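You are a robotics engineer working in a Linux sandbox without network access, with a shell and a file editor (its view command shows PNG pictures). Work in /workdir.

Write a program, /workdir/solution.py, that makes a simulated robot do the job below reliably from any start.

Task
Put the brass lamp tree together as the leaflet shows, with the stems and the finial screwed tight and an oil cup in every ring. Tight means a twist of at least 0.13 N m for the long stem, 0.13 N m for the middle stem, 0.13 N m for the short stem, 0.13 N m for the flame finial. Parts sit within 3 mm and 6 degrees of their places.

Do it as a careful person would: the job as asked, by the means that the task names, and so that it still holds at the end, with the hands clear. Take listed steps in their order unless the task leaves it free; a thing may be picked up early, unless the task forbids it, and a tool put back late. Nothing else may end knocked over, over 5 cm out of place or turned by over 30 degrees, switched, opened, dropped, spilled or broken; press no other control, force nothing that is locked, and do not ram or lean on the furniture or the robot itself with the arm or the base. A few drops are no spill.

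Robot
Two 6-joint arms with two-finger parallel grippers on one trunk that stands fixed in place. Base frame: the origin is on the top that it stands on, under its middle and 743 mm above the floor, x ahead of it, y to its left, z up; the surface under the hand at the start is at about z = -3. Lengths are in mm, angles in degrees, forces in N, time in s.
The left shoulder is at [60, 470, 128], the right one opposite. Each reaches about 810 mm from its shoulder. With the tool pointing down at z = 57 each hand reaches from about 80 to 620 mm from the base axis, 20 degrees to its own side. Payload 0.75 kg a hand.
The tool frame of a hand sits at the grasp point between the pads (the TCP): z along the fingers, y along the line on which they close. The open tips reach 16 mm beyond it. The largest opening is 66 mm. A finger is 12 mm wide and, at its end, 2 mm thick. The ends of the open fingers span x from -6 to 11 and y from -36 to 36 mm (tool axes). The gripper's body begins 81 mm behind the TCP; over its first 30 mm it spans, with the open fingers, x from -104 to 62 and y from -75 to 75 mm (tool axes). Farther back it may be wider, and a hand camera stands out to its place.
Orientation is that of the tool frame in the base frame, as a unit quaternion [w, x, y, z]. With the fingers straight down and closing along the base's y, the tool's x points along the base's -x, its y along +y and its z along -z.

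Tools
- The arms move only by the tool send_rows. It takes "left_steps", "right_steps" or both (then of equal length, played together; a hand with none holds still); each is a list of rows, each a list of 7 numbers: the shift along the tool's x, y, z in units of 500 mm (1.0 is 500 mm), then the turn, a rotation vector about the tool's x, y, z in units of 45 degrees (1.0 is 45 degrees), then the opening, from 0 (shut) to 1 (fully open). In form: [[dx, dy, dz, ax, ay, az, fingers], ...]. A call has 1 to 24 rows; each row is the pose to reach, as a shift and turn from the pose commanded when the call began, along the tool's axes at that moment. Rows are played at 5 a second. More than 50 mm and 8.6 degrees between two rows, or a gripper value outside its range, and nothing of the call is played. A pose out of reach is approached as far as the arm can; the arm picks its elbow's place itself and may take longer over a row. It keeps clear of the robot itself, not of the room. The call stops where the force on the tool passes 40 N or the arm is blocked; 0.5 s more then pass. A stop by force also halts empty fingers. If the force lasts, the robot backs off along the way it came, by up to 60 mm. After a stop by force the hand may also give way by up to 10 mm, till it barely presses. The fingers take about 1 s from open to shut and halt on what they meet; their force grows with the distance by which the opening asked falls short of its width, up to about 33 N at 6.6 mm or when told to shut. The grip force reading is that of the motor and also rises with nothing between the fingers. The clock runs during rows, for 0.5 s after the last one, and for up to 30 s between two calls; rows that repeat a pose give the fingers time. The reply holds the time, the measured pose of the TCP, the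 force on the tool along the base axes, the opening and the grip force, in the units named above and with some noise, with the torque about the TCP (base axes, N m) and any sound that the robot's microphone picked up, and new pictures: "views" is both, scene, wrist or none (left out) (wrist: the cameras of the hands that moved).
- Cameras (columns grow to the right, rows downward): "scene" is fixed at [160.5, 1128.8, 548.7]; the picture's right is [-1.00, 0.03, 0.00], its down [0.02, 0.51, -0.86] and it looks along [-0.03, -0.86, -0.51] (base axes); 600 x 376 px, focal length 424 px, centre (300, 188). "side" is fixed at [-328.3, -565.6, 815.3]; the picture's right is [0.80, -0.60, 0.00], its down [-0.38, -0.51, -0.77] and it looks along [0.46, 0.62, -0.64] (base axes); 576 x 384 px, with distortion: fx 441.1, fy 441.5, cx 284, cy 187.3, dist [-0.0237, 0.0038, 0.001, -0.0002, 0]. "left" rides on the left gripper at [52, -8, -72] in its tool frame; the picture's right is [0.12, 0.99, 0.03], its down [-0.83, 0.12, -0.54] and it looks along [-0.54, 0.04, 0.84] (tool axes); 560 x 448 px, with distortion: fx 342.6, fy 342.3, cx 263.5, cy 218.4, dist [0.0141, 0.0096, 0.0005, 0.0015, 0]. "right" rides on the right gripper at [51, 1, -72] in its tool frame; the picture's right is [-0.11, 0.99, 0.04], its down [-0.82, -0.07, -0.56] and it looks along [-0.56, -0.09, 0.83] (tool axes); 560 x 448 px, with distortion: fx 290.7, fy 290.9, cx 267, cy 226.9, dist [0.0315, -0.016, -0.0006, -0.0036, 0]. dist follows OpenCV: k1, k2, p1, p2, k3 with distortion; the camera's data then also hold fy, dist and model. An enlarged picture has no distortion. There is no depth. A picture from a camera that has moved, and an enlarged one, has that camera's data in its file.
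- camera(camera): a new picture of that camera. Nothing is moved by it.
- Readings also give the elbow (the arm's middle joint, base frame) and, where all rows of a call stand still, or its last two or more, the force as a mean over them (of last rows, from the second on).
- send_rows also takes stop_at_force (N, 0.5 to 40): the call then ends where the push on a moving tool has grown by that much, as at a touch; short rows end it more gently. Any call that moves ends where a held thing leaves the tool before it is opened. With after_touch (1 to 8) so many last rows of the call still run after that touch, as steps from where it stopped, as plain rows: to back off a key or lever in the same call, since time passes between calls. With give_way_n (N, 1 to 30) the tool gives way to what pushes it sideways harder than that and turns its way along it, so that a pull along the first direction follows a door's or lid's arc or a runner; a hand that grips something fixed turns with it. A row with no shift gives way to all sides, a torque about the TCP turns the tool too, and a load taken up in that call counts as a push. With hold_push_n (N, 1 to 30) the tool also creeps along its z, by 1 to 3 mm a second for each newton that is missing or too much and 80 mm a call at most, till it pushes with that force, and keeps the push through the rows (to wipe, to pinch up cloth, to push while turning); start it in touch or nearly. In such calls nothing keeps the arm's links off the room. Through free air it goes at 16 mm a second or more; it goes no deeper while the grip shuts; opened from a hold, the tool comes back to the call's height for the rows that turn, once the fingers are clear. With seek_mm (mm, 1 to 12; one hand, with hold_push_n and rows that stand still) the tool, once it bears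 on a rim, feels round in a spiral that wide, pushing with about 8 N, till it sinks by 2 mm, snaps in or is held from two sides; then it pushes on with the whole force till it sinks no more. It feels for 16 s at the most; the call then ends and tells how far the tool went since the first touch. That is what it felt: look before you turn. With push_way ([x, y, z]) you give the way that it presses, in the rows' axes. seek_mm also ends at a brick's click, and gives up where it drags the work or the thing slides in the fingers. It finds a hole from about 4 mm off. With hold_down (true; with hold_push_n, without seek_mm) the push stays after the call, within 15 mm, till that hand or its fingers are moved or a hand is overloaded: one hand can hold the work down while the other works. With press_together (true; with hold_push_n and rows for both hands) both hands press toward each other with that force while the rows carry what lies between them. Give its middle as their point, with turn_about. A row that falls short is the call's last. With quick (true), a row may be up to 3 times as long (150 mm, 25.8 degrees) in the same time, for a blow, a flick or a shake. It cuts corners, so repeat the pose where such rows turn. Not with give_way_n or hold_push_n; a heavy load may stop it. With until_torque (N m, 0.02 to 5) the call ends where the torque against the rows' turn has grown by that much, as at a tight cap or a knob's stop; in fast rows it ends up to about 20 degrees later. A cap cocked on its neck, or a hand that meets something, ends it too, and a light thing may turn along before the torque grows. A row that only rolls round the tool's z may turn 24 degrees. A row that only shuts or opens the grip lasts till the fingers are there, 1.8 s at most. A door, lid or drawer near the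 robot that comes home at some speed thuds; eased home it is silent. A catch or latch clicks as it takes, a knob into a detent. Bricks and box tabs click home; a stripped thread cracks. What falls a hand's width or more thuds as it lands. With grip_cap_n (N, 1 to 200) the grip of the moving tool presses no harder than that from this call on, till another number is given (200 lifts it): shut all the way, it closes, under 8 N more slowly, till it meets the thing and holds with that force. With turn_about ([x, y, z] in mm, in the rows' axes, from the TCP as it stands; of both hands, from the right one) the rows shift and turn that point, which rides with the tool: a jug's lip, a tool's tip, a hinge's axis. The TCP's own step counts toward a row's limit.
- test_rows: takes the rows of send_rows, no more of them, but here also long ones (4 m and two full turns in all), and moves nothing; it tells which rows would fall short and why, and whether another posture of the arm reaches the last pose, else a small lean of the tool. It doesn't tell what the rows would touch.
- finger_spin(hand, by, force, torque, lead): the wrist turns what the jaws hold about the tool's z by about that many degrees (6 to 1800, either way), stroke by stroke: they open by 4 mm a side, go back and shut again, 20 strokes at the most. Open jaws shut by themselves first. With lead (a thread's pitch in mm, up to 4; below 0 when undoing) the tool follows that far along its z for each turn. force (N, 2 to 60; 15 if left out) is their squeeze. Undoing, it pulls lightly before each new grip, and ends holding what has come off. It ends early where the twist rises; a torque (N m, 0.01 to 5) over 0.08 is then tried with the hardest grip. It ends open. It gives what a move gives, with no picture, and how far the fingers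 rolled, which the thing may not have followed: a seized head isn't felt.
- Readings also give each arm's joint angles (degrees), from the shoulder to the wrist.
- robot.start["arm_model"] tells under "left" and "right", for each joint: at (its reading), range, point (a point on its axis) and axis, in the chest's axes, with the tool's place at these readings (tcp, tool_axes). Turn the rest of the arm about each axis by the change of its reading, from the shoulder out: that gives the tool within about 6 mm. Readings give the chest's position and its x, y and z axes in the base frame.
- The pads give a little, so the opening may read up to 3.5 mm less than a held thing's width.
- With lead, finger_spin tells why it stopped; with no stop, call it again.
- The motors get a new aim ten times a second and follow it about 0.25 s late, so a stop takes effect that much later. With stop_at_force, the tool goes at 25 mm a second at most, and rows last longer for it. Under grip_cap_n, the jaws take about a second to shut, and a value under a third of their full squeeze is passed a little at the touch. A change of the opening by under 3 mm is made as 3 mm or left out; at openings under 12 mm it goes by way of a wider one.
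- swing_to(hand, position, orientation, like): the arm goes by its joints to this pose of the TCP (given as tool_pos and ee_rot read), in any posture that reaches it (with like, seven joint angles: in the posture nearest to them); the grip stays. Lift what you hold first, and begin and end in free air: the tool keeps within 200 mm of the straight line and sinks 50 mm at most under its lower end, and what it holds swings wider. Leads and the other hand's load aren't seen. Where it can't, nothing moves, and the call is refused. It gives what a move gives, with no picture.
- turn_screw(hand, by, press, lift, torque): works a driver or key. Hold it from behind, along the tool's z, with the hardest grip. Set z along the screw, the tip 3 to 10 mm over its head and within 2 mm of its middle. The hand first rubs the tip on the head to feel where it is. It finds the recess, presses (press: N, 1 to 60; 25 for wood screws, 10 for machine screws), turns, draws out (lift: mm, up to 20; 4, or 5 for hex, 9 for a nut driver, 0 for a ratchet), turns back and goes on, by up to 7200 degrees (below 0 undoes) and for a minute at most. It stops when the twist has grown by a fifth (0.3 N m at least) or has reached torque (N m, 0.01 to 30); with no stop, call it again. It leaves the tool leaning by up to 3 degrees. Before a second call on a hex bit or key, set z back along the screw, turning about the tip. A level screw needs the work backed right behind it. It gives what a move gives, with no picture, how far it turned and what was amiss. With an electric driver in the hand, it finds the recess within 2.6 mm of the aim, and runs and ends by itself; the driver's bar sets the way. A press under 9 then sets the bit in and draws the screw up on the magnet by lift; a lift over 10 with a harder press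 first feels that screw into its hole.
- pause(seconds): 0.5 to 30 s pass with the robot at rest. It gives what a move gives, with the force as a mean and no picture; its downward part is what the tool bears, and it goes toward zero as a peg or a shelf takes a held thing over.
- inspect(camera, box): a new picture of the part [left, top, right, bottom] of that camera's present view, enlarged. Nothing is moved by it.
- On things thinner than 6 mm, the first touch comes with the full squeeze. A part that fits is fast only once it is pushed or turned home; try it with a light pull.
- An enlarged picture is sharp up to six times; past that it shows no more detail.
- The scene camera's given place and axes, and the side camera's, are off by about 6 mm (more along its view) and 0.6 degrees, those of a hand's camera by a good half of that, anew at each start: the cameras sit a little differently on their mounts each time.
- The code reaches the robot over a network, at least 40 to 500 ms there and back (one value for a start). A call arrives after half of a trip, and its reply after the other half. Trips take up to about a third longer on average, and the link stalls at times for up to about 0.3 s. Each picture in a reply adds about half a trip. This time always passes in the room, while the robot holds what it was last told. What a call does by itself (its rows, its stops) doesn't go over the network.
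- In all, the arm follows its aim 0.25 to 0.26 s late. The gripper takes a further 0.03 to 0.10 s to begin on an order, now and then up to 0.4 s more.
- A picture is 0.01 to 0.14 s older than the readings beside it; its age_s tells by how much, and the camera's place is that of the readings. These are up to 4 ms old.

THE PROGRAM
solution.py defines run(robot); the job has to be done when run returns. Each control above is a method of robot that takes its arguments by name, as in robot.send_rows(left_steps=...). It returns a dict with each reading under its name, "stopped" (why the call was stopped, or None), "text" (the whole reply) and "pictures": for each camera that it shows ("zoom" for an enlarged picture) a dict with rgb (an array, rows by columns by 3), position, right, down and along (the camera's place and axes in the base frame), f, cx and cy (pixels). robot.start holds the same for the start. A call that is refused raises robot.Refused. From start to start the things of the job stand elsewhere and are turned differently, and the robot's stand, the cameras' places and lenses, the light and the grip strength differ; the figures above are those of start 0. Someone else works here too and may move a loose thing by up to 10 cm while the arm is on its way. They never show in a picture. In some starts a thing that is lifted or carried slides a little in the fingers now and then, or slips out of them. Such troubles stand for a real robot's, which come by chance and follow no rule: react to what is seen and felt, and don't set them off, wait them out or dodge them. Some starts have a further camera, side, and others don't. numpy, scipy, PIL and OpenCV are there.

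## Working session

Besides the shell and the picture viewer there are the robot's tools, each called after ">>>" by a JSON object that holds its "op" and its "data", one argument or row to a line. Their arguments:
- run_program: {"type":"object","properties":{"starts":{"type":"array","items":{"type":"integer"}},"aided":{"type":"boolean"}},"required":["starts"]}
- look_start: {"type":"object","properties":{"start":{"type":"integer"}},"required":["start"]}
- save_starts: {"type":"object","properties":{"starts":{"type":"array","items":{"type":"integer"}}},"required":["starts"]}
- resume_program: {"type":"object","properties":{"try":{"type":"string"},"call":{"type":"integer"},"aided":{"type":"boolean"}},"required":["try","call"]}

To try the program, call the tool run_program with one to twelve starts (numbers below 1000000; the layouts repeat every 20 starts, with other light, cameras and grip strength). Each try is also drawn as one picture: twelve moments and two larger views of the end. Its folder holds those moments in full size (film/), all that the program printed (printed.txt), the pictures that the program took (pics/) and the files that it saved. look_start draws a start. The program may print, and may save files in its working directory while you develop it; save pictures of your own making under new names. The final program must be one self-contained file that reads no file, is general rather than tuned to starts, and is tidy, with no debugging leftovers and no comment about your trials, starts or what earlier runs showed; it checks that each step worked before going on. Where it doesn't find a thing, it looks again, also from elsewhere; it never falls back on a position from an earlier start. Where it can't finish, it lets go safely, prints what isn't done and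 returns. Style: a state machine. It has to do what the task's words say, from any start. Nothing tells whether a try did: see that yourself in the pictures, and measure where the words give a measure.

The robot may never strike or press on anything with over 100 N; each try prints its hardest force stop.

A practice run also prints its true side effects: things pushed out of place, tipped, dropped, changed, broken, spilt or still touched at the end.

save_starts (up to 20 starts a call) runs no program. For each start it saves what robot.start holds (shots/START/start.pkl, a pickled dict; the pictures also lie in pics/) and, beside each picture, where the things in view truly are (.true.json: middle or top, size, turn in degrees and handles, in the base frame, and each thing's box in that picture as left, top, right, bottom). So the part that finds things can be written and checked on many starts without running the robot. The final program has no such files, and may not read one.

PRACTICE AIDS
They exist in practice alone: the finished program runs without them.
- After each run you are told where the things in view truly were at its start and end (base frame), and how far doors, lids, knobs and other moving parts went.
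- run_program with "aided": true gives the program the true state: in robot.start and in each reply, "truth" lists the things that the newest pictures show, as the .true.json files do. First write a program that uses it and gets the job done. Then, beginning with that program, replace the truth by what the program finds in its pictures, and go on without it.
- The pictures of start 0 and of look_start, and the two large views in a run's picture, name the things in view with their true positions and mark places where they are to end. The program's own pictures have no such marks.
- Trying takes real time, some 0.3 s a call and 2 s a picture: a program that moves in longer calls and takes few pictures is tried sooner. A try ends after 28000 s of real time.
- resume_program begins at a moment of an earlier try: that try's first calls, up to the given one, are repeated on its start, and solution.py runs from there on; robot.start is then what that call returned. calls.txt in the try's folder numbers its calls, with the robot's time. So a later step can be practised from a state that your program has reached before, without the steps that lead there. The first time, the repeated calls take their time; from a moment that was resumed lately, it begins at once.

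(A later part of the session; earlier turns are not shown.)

View /tmp/a.png

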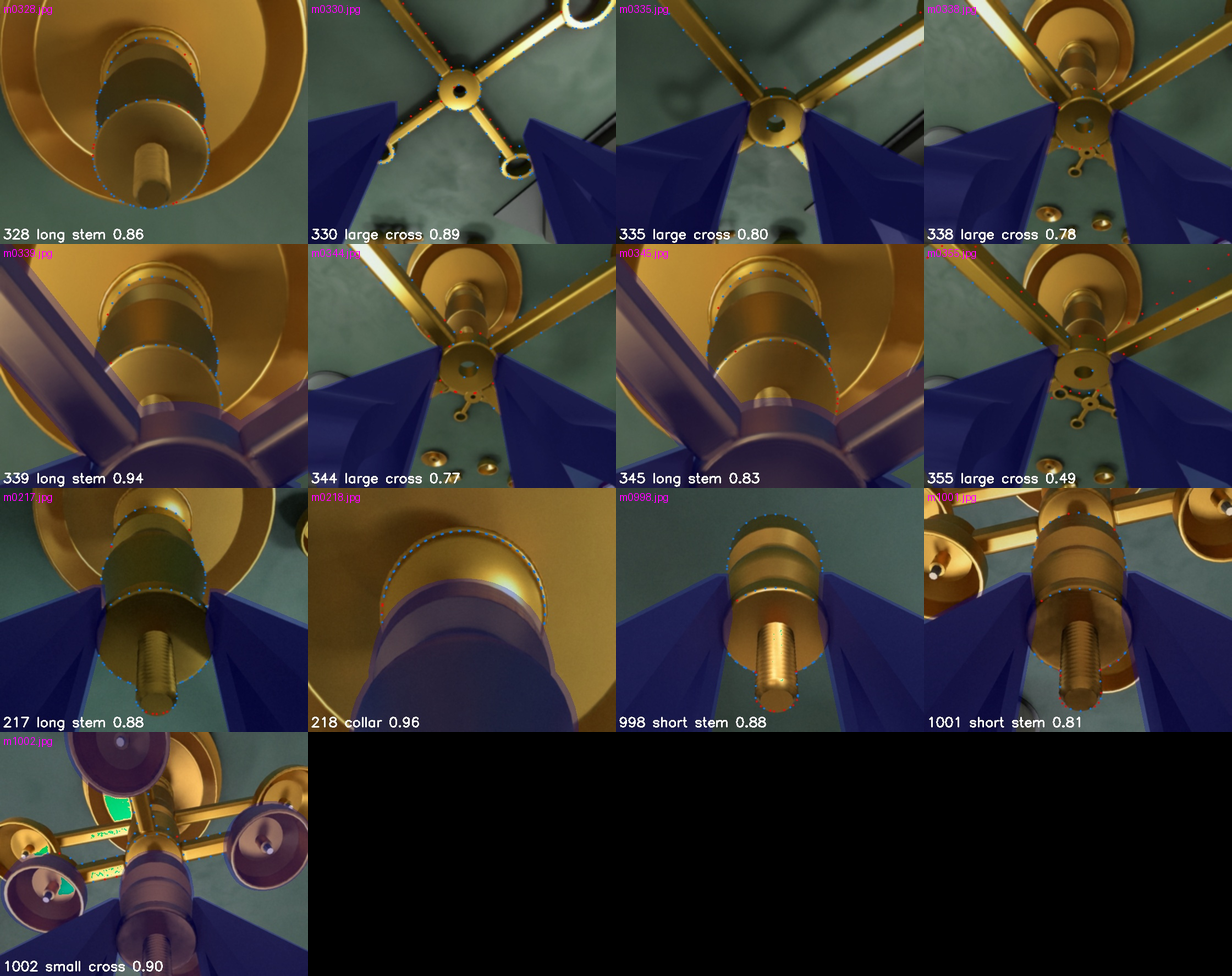

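```bash
cd /workdir && ls && wc -l src/* dev/* && cat src/a_geom.py src/b_parts.py
```

```text
build.sh
dev
lg.sh
mo.sh
mont.py
pics
res.sh
runs
shots
solution.py
src
start0
sum.sh
tr.py
   102 src/a_geom.py
   106 src/b_parts.py
   171 src/c_vision.py
   200 src/d_model.py
   157 src/e_arm.py
   271 src/f_world.py
   233 src/g_plan.py
   199 src/h_hand.py
   180 src/i_job.py
    59 dev/campose.py
    20 dev/common.py
     4 dev/dims.pkl
    68 dev/dims.py
    29 dev/e1.py
    14 dev/e10.py
     8 dev/e11.py
    17 dev/e12.py
    22 dev/e13.py
    17 dev/e14.py
    35 dev/e2.py
    21 dev/e3.py
    42 dev/e4.py
    19 dev/e5.py
    71 dev/e6.py
     8 dev/e7.py
    17 dev/e8.py
    13 dev/e9.py
     7 dev/ed.py
    22 dev/edgeview.py
    34 dev/errfit.py
    13 dev/fing.py
    39 dev/fing2.py
    68 dev/fitprof.py
    26 dev/fkfit.py
   104 dev/hooks.py
    38 dev/ident.py
    76 dev/kin0.py
    32 dev/lag.py
    28 dev/lag2.py
     8 dev/notes_of.py
    14 dev/off.py
    25 dev/resid.py
     1 dev/state.py
    57 dev/vis0.py
  2695 total
import collections
import itertools
import re

import cv2
import numpy as np
from scipy.sparse.csgraph import dijkstra
from scipy.spatial.transform import Rotation

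# --------------------------------------------------------------------------------------
# Geometry: poses are 4 x 4 matrices, lengths in mm, angles in degrees
# --------------------------------------------------------------------------------------

UP = np.array([0.0, 0.0, 1.0])
norm = np.linalg.norm


def rot(vector):
    """Rotation matrix of a rotation vector."""
    return cv2.Rodrigues(np.radians(np.asarray(vector, float)))[0]


def rotvec(matrix):
    return Rotation.from_matrix(matrix[:3, :3]).as_rotvec(degrees=True)


def rx(angle):
    return rot([angle, 0, 0])


def ry(angle):
    return rot([0, angle, 0])


def rz(angle):
    return rot([0, 0, angle])


def pose(position=(0, 0, 0), rotation=None):
    result = np.eye(4)
    result[:3, 3] = position
    if rotation is not None:
        result[:3, :3] = rotation
    return result


def inverse(frame):
    return pose(-frame[:3, :3].T @ frame[:3, 3], frame[:3, :3].T)


def apply(frame, points):
    return np.asarray(points, float) @ frame[:3, :3].T + frame[:3, 3]


def shifted(frame, shift):
    return pose(frame[:3, 3] + shift, frame[:3, :3])


def unit(vector):
    return np.asarray(vector, float) / max(norm(vector), 1e-9)


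def wrap(angle, period=360.0):
    return (angle + period / 2) % period - period / 2


def heading(vector):
    return float(np.degrees(np.arctan2(vector[1], vector[0])))


def direction(angle):
    return rz(angle)[:, 0]


def angle_between(a, b):
    return float(np.degrees(np.arccos(np.clip(unit(a) @ unit(b), -1, 1))))


def turn_onto(a, b):
    """The shortest rotation that takes direction a to direction b."""
    return rot(unit(np.cross(a, b)) * angle_between(a, b))


def circle(radius, z=0.0, centre=(0.0, 0.0), count=48):
    angles = np.linspace(0, 2 * np.pi, count, endpoint=False)
    return np.column_stack([centre[0] + radius * np.cos(angles),
                            centre[1] + radius * np.sin(angles), np.full(count, float(z))])


def nudged(frame, change):
    """The frame shifted by change[:3] and turned about its own origin by change[3:]."""
    return pose(frame[:3, 3] + change[:3], rot(change[3:]) @ frame[:3, :3])


def stretched(frame, factor):
    return pose(frame[:3, 3] * factor, frame[:3, :3])


def placed(frame, pieces, scale=1.0):
    return [apply(frame, piece * scale) for piece in pieces]


# --------------------------------------------------------------------------------------
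# The parts of the kit at their nominal size; each stands on z = 0 of its own frame
# --------------------------------------------------------------------------------------


def turned(profile, centre=(0.0, 0.0)):
    """Convex slices of the round body with this (radius, height) profile."""
    return [np.vstack([circle(*low, centre), circle(*high, centre)])
            for low, high in zip(profile, profile[1:]) if high[1] > low[1]]


class Part:
    """Convex pieces give the outline; rims are the sharp circles that show from above."""

    def __init__(self, name, pieces, rims, seat, count=1, tilts=(0,), rings=()):
        self.name, self.pieces, self.rims = name, pieces, rims
        self.seat = seat        # height of the face that carries the next part
        self.count = count
        self.tilts = tilts      # how it can rest on the table
        self.rings = rings      # middles of the rings of a cross
        self.points = np.vstack(pieces)
        self.height = self.points[:, 2].max()
        self.radius = norm(self.points[:, :2], axis=1).max()


def round_part(name, profile, rims, seat, **more):
    return Part(name, turned(profile), [circle(*rim) for rim in rims], seat, **more)


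def cross_part(name, reach, ring, bore, hub=14.42, height=10.5):
    rings = [direction(90 * k) * reach for k in range(4)]
    pieces = turned([(hub, 0), (hub, height)])
    rims = [circle(hub, height), circle(4.5, height)]
    bar = np.array([(x, side * y, z) for x in (hub - 2, reach - ring + 2) for side in (-1, 1)
                    for y, z in ((2.4, 0.2), (3.8, 1.6), (3.8, 9), (2.4, 10.4))])
    for k, middle in enumerate(rings):
        pieces += turned([(ring, 0), (ring, height)], middle) + [bar @ rz(90 * k).T]
        rims += [circle(ring, height, middle), circle(bore, height, middle)]
    return Part(name, pieces, rims, height, rings=rings)


def studded_part(name, profile, top, rims=(), **more):
    seat = profile[-1][1]
    stud = [(4.1, seat), (4.1, top - 1.3), (2.8, top)]
    return round_part(name, profile + stud, [profile[-1], *rims], seat, **more)


FOOT = studded_part("foot", [(69.7, 0), (69.7, 6.8), (58, 9), (35, 20), (19.9, 32), (19.9, 35.3)], 75.6,
                    [(69.7, 6.8)])
DISH = round_part("drip dish", [(45.8, 0), (58.45, 14.6)],
                  [(58.45, 14.6), (57.05, 14.6), (11.45, 14.7), (4.55, 14.7)], 14.8)
COLLAR = round_part("collar", [(11.5, 0), (17.6, 3.4), (18.6, 7.6), (17.6, 11.4), (11.2, 14.8)],
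                    [(4.55, 14.8)], 14.8)
CROWN = round_part("crown dish", [(16.2, 0), (28.85, 10.1)],
                   [(28.85, 10.1), (27.35, 10.1), (11.3, 10.2), (4.55, 10.2)], 10.4)
LARGE_CROSS = cross_part("large cross", 84.3, 14.45, 10.83)
SMALL_CROSS = cross_part("small cross", 52.9, 12.37, 8.73)
LARGE_CUP = round_part("large cup", [(10.45, 0), (10.45, 7.2), (14.6, 7.2), (22.23, 15.4), (22.23, 25)],
                       [(22.23, 25), (20.7, 25)], 7.2, count=4)
SMALL_CUP = round_part("small cup", [(8.4, 0), (8.4, 7.2), (12.5, 7.2), (17.93, 15.2), (17.93, 25.1)],
                       [(17.93, 25.1), (16.38, 25.1)], 7.2, count=4)
LONG_STEM = studded_part("long stem", [(15.8, 0), (15.8, 9.6), (11.7, 14.8), (16.7, 34.1), (10.65, 59),
                                       (14.65, 63.5), (14.65, 67.5)], 89, tilts=(93.7, 0))
MIDDLE_STEM = studded_part("middle stem", [(14.7, 0), (14.7, 9.6), (10.6, 14.7), (15.4, 28.6), (9.55, 46.4),
                                           (13.6, 50.8), (13.6, 54.8)], 76.3, tilts=(94.7, 0))
SHORT_STEM = studded_part("short stem", [(13.75, 0), (13.75, 9.6), (10.3, 14), (13.5, 22.5), (8.8, 32.3),
                                         (12.55, 35.9), (12.55, 40)], 61.6, tilts=(96.8, 0))
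FINIAL = round_part("finial", [(10.5, 0), (10.5, 9.5), (7.6, 14.7), (12.4, 23.7), (10.8, 28.7), (4.5, 40.5),
                               (1, 49.5)], [], 49.5, tilts=(83.7, 0))
KIT = [FOOT, DISH, COLLAR, LONG_STEM, LARGE_CROSS, LARGE_CUP, MIDDLE_STEM, SMALL_CROSS, SMALL_CUP,
       SHORT_STEM, CROWN, FINIAL]
LEAFLET = [part for part in KIT for _ in range(part.count)]     # the order in which they go together
CUPS = (LARGE_CUP, SMALL_CUP)

PAD = np.array([3.5, 0.0, 11.0])     # the middle of the pads in the tool's frame
ON_AXIS = PAD * UP

# Where the pads take each part: the height on it, its width there, and how far the tool may lean.
Grip = collections.namedtuple("Grip", "height width lean pad", defaults=[PAD])
GRIPS = {FOOT: Grip(44, 8, 10), DISH: Grip(9.5, 23, 40), COLLAR: Grip(7.6, 37, 50), CROWN: Grip(8.5, 22.6, 30),
         LARGE_CROSS: Grip(6.5, 29, 20), SMALL_CROSS: Grip(6.5, 29, 20),
         LARGE_CUP: Grip(20, 44.5, 50), SMALL_CUP: Grip(20, 36, 50),
         LONG_STEM: Grip(34, 33.4, 50), MIDDLE_STEM: Grip(28.6, 31, 50), SHORT_STEM: Grip(22.5, 27, 50),
         FINIAL: Grip(23.7, 25, 50)}
# The same for screwing, with the part on the axis of the wrist.
SCREWED = {LONG_STEM: Grip(61, 29.3, 0, ON_AXIS), MIDDLE_STEM: Grip(48, 27.2, 0, ON_AXIS),
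           SHORT_STEM: Grip(34, 25, 0, ON_AXIS), FINIAL: Grip(19, 25, 0, ON_AXIS)}


def fingers(opening):
    """The two fingers as convex pieces in the tool's frame."""
    sections = ((15.8, (-1.4, 8.5), (-0.2, 1.5)), (-45, (-23, 21.2), (5.8, 27)))
    corners = np.array([(x, opening / 2 + y, z) for z, xs, ys in sections for x in xs for y in ys])
    return [corners * [1, side, 1] for side in (-1, 1)]


def hand_balls(opening, camera):
    """Balls (x, y, z, radius) that fill the hand, in the tool's frame."""
    finger = [(3.5, 1, 9, 4), (2, 3, 0, 7), (1, 6, -11, 9), (-7, 10, -25, 11), (8, 10, -25, 11),
              (-13, 15, -45, 14), (12, 15, -45, 14), (-16, 14, -68, 17), (18, 14, -68, 17)]
    body = [(0, y, -90, 22) for y in (-60, -30, 0, 30, 60)] + [
        (*camera, 19), (30, 0, -92, 18), (0, 0, -125, 40), (0, 0, -160, 38), (0, 0, -200, 44),
        (-50, 0, -131, 22), (-80, 0, -123, 31), (-100, 0, -119, 31)]
    return np.array([(x, side * (y + opening / 2), z, r) for x, y, z, r in finger for side in (-1, 1)] + body)
```

```bash
cd /workdir && cat src/h_hand.py
```

```text
# --------------------------------------------------------------------------------------
# What a hand does with the parts; each skill raises Trouble where it does not work out
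# --------------------------------------------------------------------------------------

PITCH = 1.5
TIGHT = 0.18    # N m, with a margin over what the task asks
SEEN = 0.5      # least quality of a match that is made close to where the part is expected
# Where to try a hole, in mm from where it was seen, along the tool's axes.
TRIES = [(0, 0), (0, 0), (2, 0), (-2, 0), (0, 2), (0, -2), (3.5, 0), (-3.5, 0)]


class Hand:
    def __init__(self, world, arm):
        self.world, self.arm = world, arm

    def travel(self, tool):
        self.arm.follow(Planner(self.world, self.arm).route(self.arm.reach(tool)))

    def park(self):
        rest = pose([230, 1.1 * self.arm.shoulder[1], 290], DOWN)
        if norm((self.arm.here() - rest)[:3, 3]) > 30:
            self.travel(rest)

    def look_at(self, point, distance, side):
        """Bring the camera to bear on a point; tells whether the arm can."""
        tool = Planner(self.world, self.arm).viewpoint(np.asarray(point, float), distance, side).frame
        if tool is not None:
            self.travel(tool)
        return tool is not None

    def measure(self, thing):
        """The frame of a loose part, from a close look."""
        world, arm = self.world, self.arm
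        view, match = world.match(arm, thing.part, world.frame_of(thing), 14)
        if match.quality < GOOD:
            world.things.remove(thing)
            raise Trouble(f"the {thing.part.name} is not where it was")
        if thing.perch is not None:
            return world.fused(arm, view, thing.part, thing.perch, match, [10] * 6)
        world.add(arm, view.q, thing, match)
        world.adjust()
        return world.fused(arm, view, thing.part, world.frame_of(thing), match, (10, 10, .7, .2, .2, 20))

    def see_on_lamp(self, index, distance=7, spread=(8, 8, 1.5, .2, .2, 10)):
        """The frame of a part of the lamp as it shows now, or None."""
        world = self.world
        part, frame = world.lamp[index]
        held = [(arm.load.part, arm.here() @ arm.load.frame) for arm in world.arms if arm.load]
        covers = [piece for load in world.lamp[index + 1:] + held for piece in world.pieces_of(*load)]
        view, match = world.match(self.arm, part, frame, distance, covers)
        return world.fused(self.arm, view, part, frame, match, spread) if match.quality > SEEN else None

    def locate_top(self):
        """Correct the lamp's place by the part that is to carry the next one."""
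        index = self.world.top()
        frame = self.see_on_lamp(index)
        if frame is None:
            raise Trouble("the lamp is not where it was")
        self.world.correct_lamp(index, frame)

    def check_load(self):
        """See how the part lies in the fingers."""
        world, arm = self.world, self.arm
        part, frame = arm.load
        view, match = world.match(arm, part, arm.here() @ frame, 6)
        if match.quality < SEEN:
            raise Trouble(f"the {part.name} has slipped")
        tool = arm.tool(view.q)
        arm.load = Load(part, inverse(tool) @ world.fused(arm, view, part, tool @ frame, match, [5] * 6))

    def holding(self, frame, rise=0.0):
        """The tool pose that holds the part so far above this frame."""
        return shifted(frame @ inverse(self.arm.load.frame), rise * UP)

    def height_over(self, frame):
        return (self.arm.here() @ self.arm.load.frame - frame)[2, 3]

    def clasp(self, move):
        """Shut the fingers on the thing; gives its frame."""
        world, arm, part = self.world, self.arm, move.thing.part
        width, arm.opening = move.grip.width * world.scale, OPEN
        self.travel(world.frame_of(move.thing) @ move.grasp @ BACK_OFF)
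        frame = self.measure(move.thing)
        tool = frame @ move.grasp
        near = tool @ pose([0, 0, -16])
        arm.opening = min(width + (8 if part is CROWN else 16), OPEN)
        arm.line(near, 8)
        arm.settle(near, PAD, 1.2, 3)
        arm.line(tool, 5)
        arm.settle(tool, PAD, 1.2 if move.grip.lean else 0.6)
        arm.grip(0)
        world.things.remove(move.thing)
        if abs(arm.width - width) > 3.5:
            raise Trouble(f"the fingers missed the {part.name}")
        return frame

    def pick(self, move):
        arm, frame = self.arm, self.clasp(move)
        arm.load = Load(move.thing.part, inverse(arm.here()) @ frame)
        arm.line(self.holding(frame, 45), 12)
        self.check_load()

    def withdraw(self):
        """Let go and back off."""
        arm, tool = self.arm, self.arm.here()
        arm.grip(arm.width + (8 if arm.load and arm.load.part is CROWN else 16))
        arm.load = None
        arm.line(tool @ BACK_OFF, 12)
        arm.grip(OPEN)

    def set_down(self, frame):
        arm = self.arm
        self.travel(self.holding(frame, 40))
        self.check_load()
        arm.line(self.holding(frame, 7))
        arm.line(self.holding(frame, -2), 3, pressing=True)
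        thing = thing_at(arm.load.part, arm.here() @ arm.load.frame)
        self.world.things.append(thing)
        self.withdraw()
        self.measure(thing)

    def drag(self, move):
        """The foot is too heavy to lift: slide it by its stud."""
        arm, frame = self.arm, self.clasp(move)
        in_hand = inverse(arm.here()) @ frame
        way = (move.target - frame)[:3, 3] * [1, 1, 0]
        arm.line(shifted(arm.here(), way + 10 * unit(way) + 5 * UP), 4, pressing=True)
        arm.line(arm.here(), 4)
        self.world.lamp.append(Load(FOOT, self.world.frame_of(thing_at(FOOT, arm.here() @ in_hand))))
        self.withdraw()

    def line_up(self, target, rise, miss=(0, 0)):
        """Look at the part and at the lamp, and hold the one just over its seat on the other."""
        arm = self.arm
        self.check_load()
        if arm.load.part is not DISH:
            self.locate_top()
        target = min(self.world.seats(), key=lambda seat: norm((seat.frame - target)[:3] * [20, 20, 20, 1])).frame
        over = self.holding(target, rise) @ pose([*miss, 0])
        arm.line(over, 8)
        arm.settle(over, arm.load.frame[:3, 3])
        return target

    def put_on_stud(self, target):
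        world, arm, part = self.world, self.arm, self.arm.load.part
        stud = max(frame[2, 3] + world.scale * each.height for each, frame in world.lamp) - target[2, 3]
        for miss in TRIES:
            target = self.line_up(target, stud + 3, miss)
            arm.press(arm.load.frame[:3, 3], (stud - 7 - self.height_over(target)) * UP)
            if self.height_over(target) < stud - 2.2:
                break
            arm.line(self.holding(target, stud + 18), 8)
        else:
            raise Trouble(f"the {part.name} does not go onto the stud")
        if part not in SCREWED:
            arm.line(self.holding(target, -2), 5, pressing=True)
        world.lamp.append(Load(part, target))

    def put_in_ring(self, target):
        arm = self.arm
        target = self.line_up(target, 11)
        arm.press(arm.load.frame[:3, 3], (-3 - self.height_over(target)) * UP)
        self.world.lamp.append(Load(arm.load.part, target))

    def sweep(self):
        """How far the wrist may roll either way before the camera's bracket nears the forearm."""
        return 135 if self.arm.q[4] > 100 else 160

    def regrip(self):
        """Open, roll back, and take the part at the top anew, on the wrist's axis."""
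        world, arm = self.world, self.arm
        part = world.lamp[-1].part
        arm.grip(SCREWED[part].width + 14)
        arm.roll(-self.sweep(), 22)
        frame = self.see_on_lamp(len(world.lamp) - 1, 9, (8, 8, 8, .2, .2, 10))
        if frame is None:
            raise Trouble(f"the {part.name} is not on its stud")
        turn = arm.here()[:3, :3]
        middle = apply(frame, SCREWED[part].height * world.scale * UP)
        tool = pose(middle, turn_onto(turn[:, 2], -UP) @ turn) @ pose(-ON_AXIS)
        arm.line(tool, 4)
        arm.settle(tool, ON_AXIS, 0.8, 2)
        arm.grip(0)

    def screw(self):
        """Run the part in the fingers down its thread stroke by stroke, then tighten it."""
        arm = self.arm
        arm.load = None
        for _ in range(12):
            free = arm.roll(self.sweep(), 14, until_torque=0.2)
            self.regrip()
            if not free:
                reply = arm.take(arm.robot.finger_spin(hand=arm.side, by=150, lead=PITCH, torque=TIGHT))
                if "torque asked" in (reply["stopped"] or ""):
                    return
                self.regrip()
        raise Trouble(f"the {self.world.lamp[-1].part.name} does not get tight")
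```

```bash
cd /workdir && cat src/i_job.py && cat dev/e13.py
```

```text
# --------------------------------------------------------------------------------------
# The job: each state does its work and returns the next state
# --------------------------------------------------------------------------------------

# Points on the left half of the table whose views cover it; the right half mirrors them.
SURVEY = [(280, 110), (480, 110), (80, 130), (120, 290), (300, 370), (500, 370), (470, 630), (270, 620), (90, 670)]
PATIENCE = 8    # troubles with one part before the job is given up


class Job:
    def __init__(self, robot):
        self.robot, self.world = robot, World(robot)
        self.hands = [Hand(self.world, arm) for arm in self.world.arms]
        self.hand = self.hands[0]
        self.move = None
        self.tight = set()
        self.clue = np.array([250.0, 0.0])      # where a missing part is most likely to be
        self.sides = itertools.count(0, 100)    # every new look is from another side
        self.troubles = collections.Counter()

    def run(self):
        state = self.survey
        while state:
            try:
                state = state()
            except (Trouble, self.robot.Refused) as trouble:
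                print("Trouble:", trouble)
                self.troubles[len(self.world.lamp)] += 1
                count = self.troubles[len(self.world.lamp)]
                state = self.recover if count < PATIENCE else self.finish if count < PATIENCE + 2 else None

    def use(self, arm):
        """Work with this arm, the other one out of its way."""
        for hand in self.hands:
            if hand.arm is not arm:
                self.hand = hand
                hand.park()
        self.hand = self.hands[self.world.arms.index(arm)]
        return self.hand

    def survey(self):
        for arm in self.world.arms:
            arm.line(pose([*arm.here()[:2, 3] * [0.9, 1] + [0, arm.shoulder[1] / 12], 290], DOWN), 30)
        for arm in self.world.arms:
            for k, (x, y) in enumerate(SURVEY):
                if self.use(arm).look_at([x, y * np.sign(arm.shoulder[1]), 0], 400, 130 * k):
                    self.world.scan(arm, repeats=2)
        return self.search

    def search(self):
        """Look for the parts that are not accounted for: where there was doubt, then everywhere."""
        world, seen = self.world, []
        grid = [np.array([x, side * y, 0]) for side in (1, -1) for x, y in SURVEY]
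        while world.missing():
            known = np.array([thing.place[:2] for thing in world.things] + seen + [(0, 0)])
            world.doubts = [spot for spot in world.doubts if norm(known - spot[:2], axis=1).min() > 45]
            places = world.doubts if world.doubts and len(seen) < 30 else grid
            if not places:
                raise Trouble("not found: " + ", ".join(part.name for part in world.missing()))
            places.sort(key=lambda spot: -norm(spot[:2] - self.clue))
            point = places.pop()
            seen.append(point[:2])
            if self.use(world.nearest_arm(point)).look_at(point, 330, next(self.sides)):
                world.scan(self.hand.arm, repeats=0 if world.lamp else 1)
        world.doubts = []
        return self.choose if world.lamp else self.choose_site

    def choose_site(self):
        """The lamp stays where its foot is, unless no arm would reach its top there."""
        world = self.world
        world.map_ground()
        foot = next(thing for thing in world.things if thing.part is FOOT)
        for side in (0, 120, 240):
            if self.use(world.nearest_arm(foot.place)).look_at([*foot.place[:2], 30], 220, side):
                self.hand.measure(foot)
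        world.site = best_site(world, foot)
        return self.clear_way

    def clear_way(self):
        world = self.world
        foot = next(thing for thing in world.things if thing.part is FOOT)
        frame = world.frame_of(foot)
        if norm(world.site - foot.place[:2]) < 8:
            world.things.remove(foot)
            world.lamp.append(Load(FOOT, frame))
            return self.choose
        for thing in in_the_way(world, foot, world.site):
            self.move = Errand(world, thing).aside()
            return self.pick
        move = Errand(world, foot).move(foot, [Choice(0, shifted(frame, [*(world.site - foot.place[:2]), 0]))])
        self.use(move.arm).drag(move)
        return self.check

    def choose(self):
        """Find the next move towards the leaflet's next step."""
        world = self.world
        if not world.lamp:
            return self.clear_way
        if len(world.lamp) == len(LEAFLET):
            return self.finish
        part = LEAFLET[len(world.lamp)]
        for thing in world.things if part is LARGE_CROSS else ():
            if thing.part is not part and norm(thing.place[:2] - world.site) < 240:
                errand = Errand(world, thing)
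                if errand.will_be_shut_in():
                    self.move = errand.aside()
                    return self.pick
        self.move = cheapest(Errand(world, thing).towards(world.seats()) for thing in world.things if thing.part is part)
        return self.pick

    def pick(self):
        move = self.move
        if move.arm is None:
            raise Trouble("no arm can take the next part")
        hand = self.use(move.arm)
        if move.final and move.thing.part is DISH:      # the dish will hide the foot from this hand
            hand.travel(move.target @ move.grasp @ BACK_OFF @ BACK_OFF)
            hand.locate_top()
        hand.pick(move)
        return self.put_on if move.final else self.put_down

    def put_down(self):
        self.hand.set_down(self.move.target)
        return self.choose

    def put_on(self):
        hand, part, target = self.hand, self.move.thing.part, self.move.target
        if part in SCREWED:
            q = hand.arm.reach(hand.holding(target, 30))
            target = target @ pose(rotation=rz(q[5] + (125 if q[4] > 100 else 150)))
        hand.travel(hand.holding(target, 60 if part is DISH else 30 if part in SCREWED else 42))
        if part in CUPS:
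            hand.put_in_ring(target)
        else:
            hand.put_on_stud(target)
        if part in SCREWED:
            return self.screw
        hand.withdraw()
        return self.check

    def screw(self):
        self.hand.screw()
        self.tight.add(self.world.lamp[-1].part)
        self.hand.withdraw()
        return self.check

    def check(self):
        """See that the last part sits where it should."""
        world, index = self.world, len(self.world.lamp) - 1
        part, seat = world.lamp[index]
        frame = self.hand.see_on_lamp(index, 12, [10] * 6)
        if frame is None:
            world.lamp.pop()
            raise Trouble(f"the {part.name} did not stay on the lamp")
        if frame[2, 3] - seat[2, 3] > 3.5 or angle_between(frame[:3, 2], UP) > 5.5:
            world.lamp.pop()
            world.things.append(thing_at(part, frame, perched=True))
            raise Trouble(f"the {part.name} is not seated")
        return self.choose

    def recover(self):
        hand, arm, world = self.hand, self.hand.arm, self.world
        self.clue = arm.here()[:2, 3]
        world.doubts.append(np.append(self.clue, 0))
        if arm.load and arm.width > 4:
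            thing = thing_at(arm.load.part, arm.here() @ arm.load.frame)
            thing.place[:2] = next(free_spots(world, thing, [arm], 1))
            hand.set_down(world.frame_of(thing))
        elif arm.opening < OPEN:
            hand.withdraw()
        return self.search

    def finish(self):
        for hand in self.hands:
            hand.park()
        print("Not done:" if len(self.world.lamp) < len(LEAFLET) else "Done.", *(p.name for p in LEAFLET[len(self.world.lamp):]))


def run(robot):
    Job(robot).run()
PATIENCE=3
def truth(hand):
    r=hand.arm.robot.camera(camera=hand.arm.side); s=hand.world.site
    T=r['truth']; T=T['things'] if isinstance(T,dict) else T
    return ' '.join('%s:%d'%(''.join(x[0] for x in t['name'].split())+t['name'].split()[-1][1:3],t['yaw']) for t in sorted(T,key=lambda t:t['centre'][2]) if norm(np.array(t['centre'][:2])-s)<15)
def screw(self):
    arm=self.arm; arm.load=None; free=[]
    arm.roll(self.sweep(),14)
    for k in range(10):
        self.regrip(); note('TRUTH',truth(self))
        if k<1: arm.roll(self.sweep(),14); continue
        L=[]; over=0
        while arm.q[5]<self.sweep()-5:
            q=arm.q[5]; p=arm.here(); arm.send([pose(rotation=rz(8))]); t=arm.twist; L.append(round(t*100))
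            base=np.median(free) if len(free)>5 else .15
            if t>base+.07: note('STEP',int(arm.q[5]),'dq',float(arm.q[5]-q),'net',float(t-base),'w',arm.width,(inverse(p)@arm.here())[:3,3],truth(self))
            else: free.append(t)
            over+=t>base+.2
            if over>=2 or arm.width<10: break
        note('TW',*L)
        if over>=2 or arm.width<10: return
Hand.screw=screw
```

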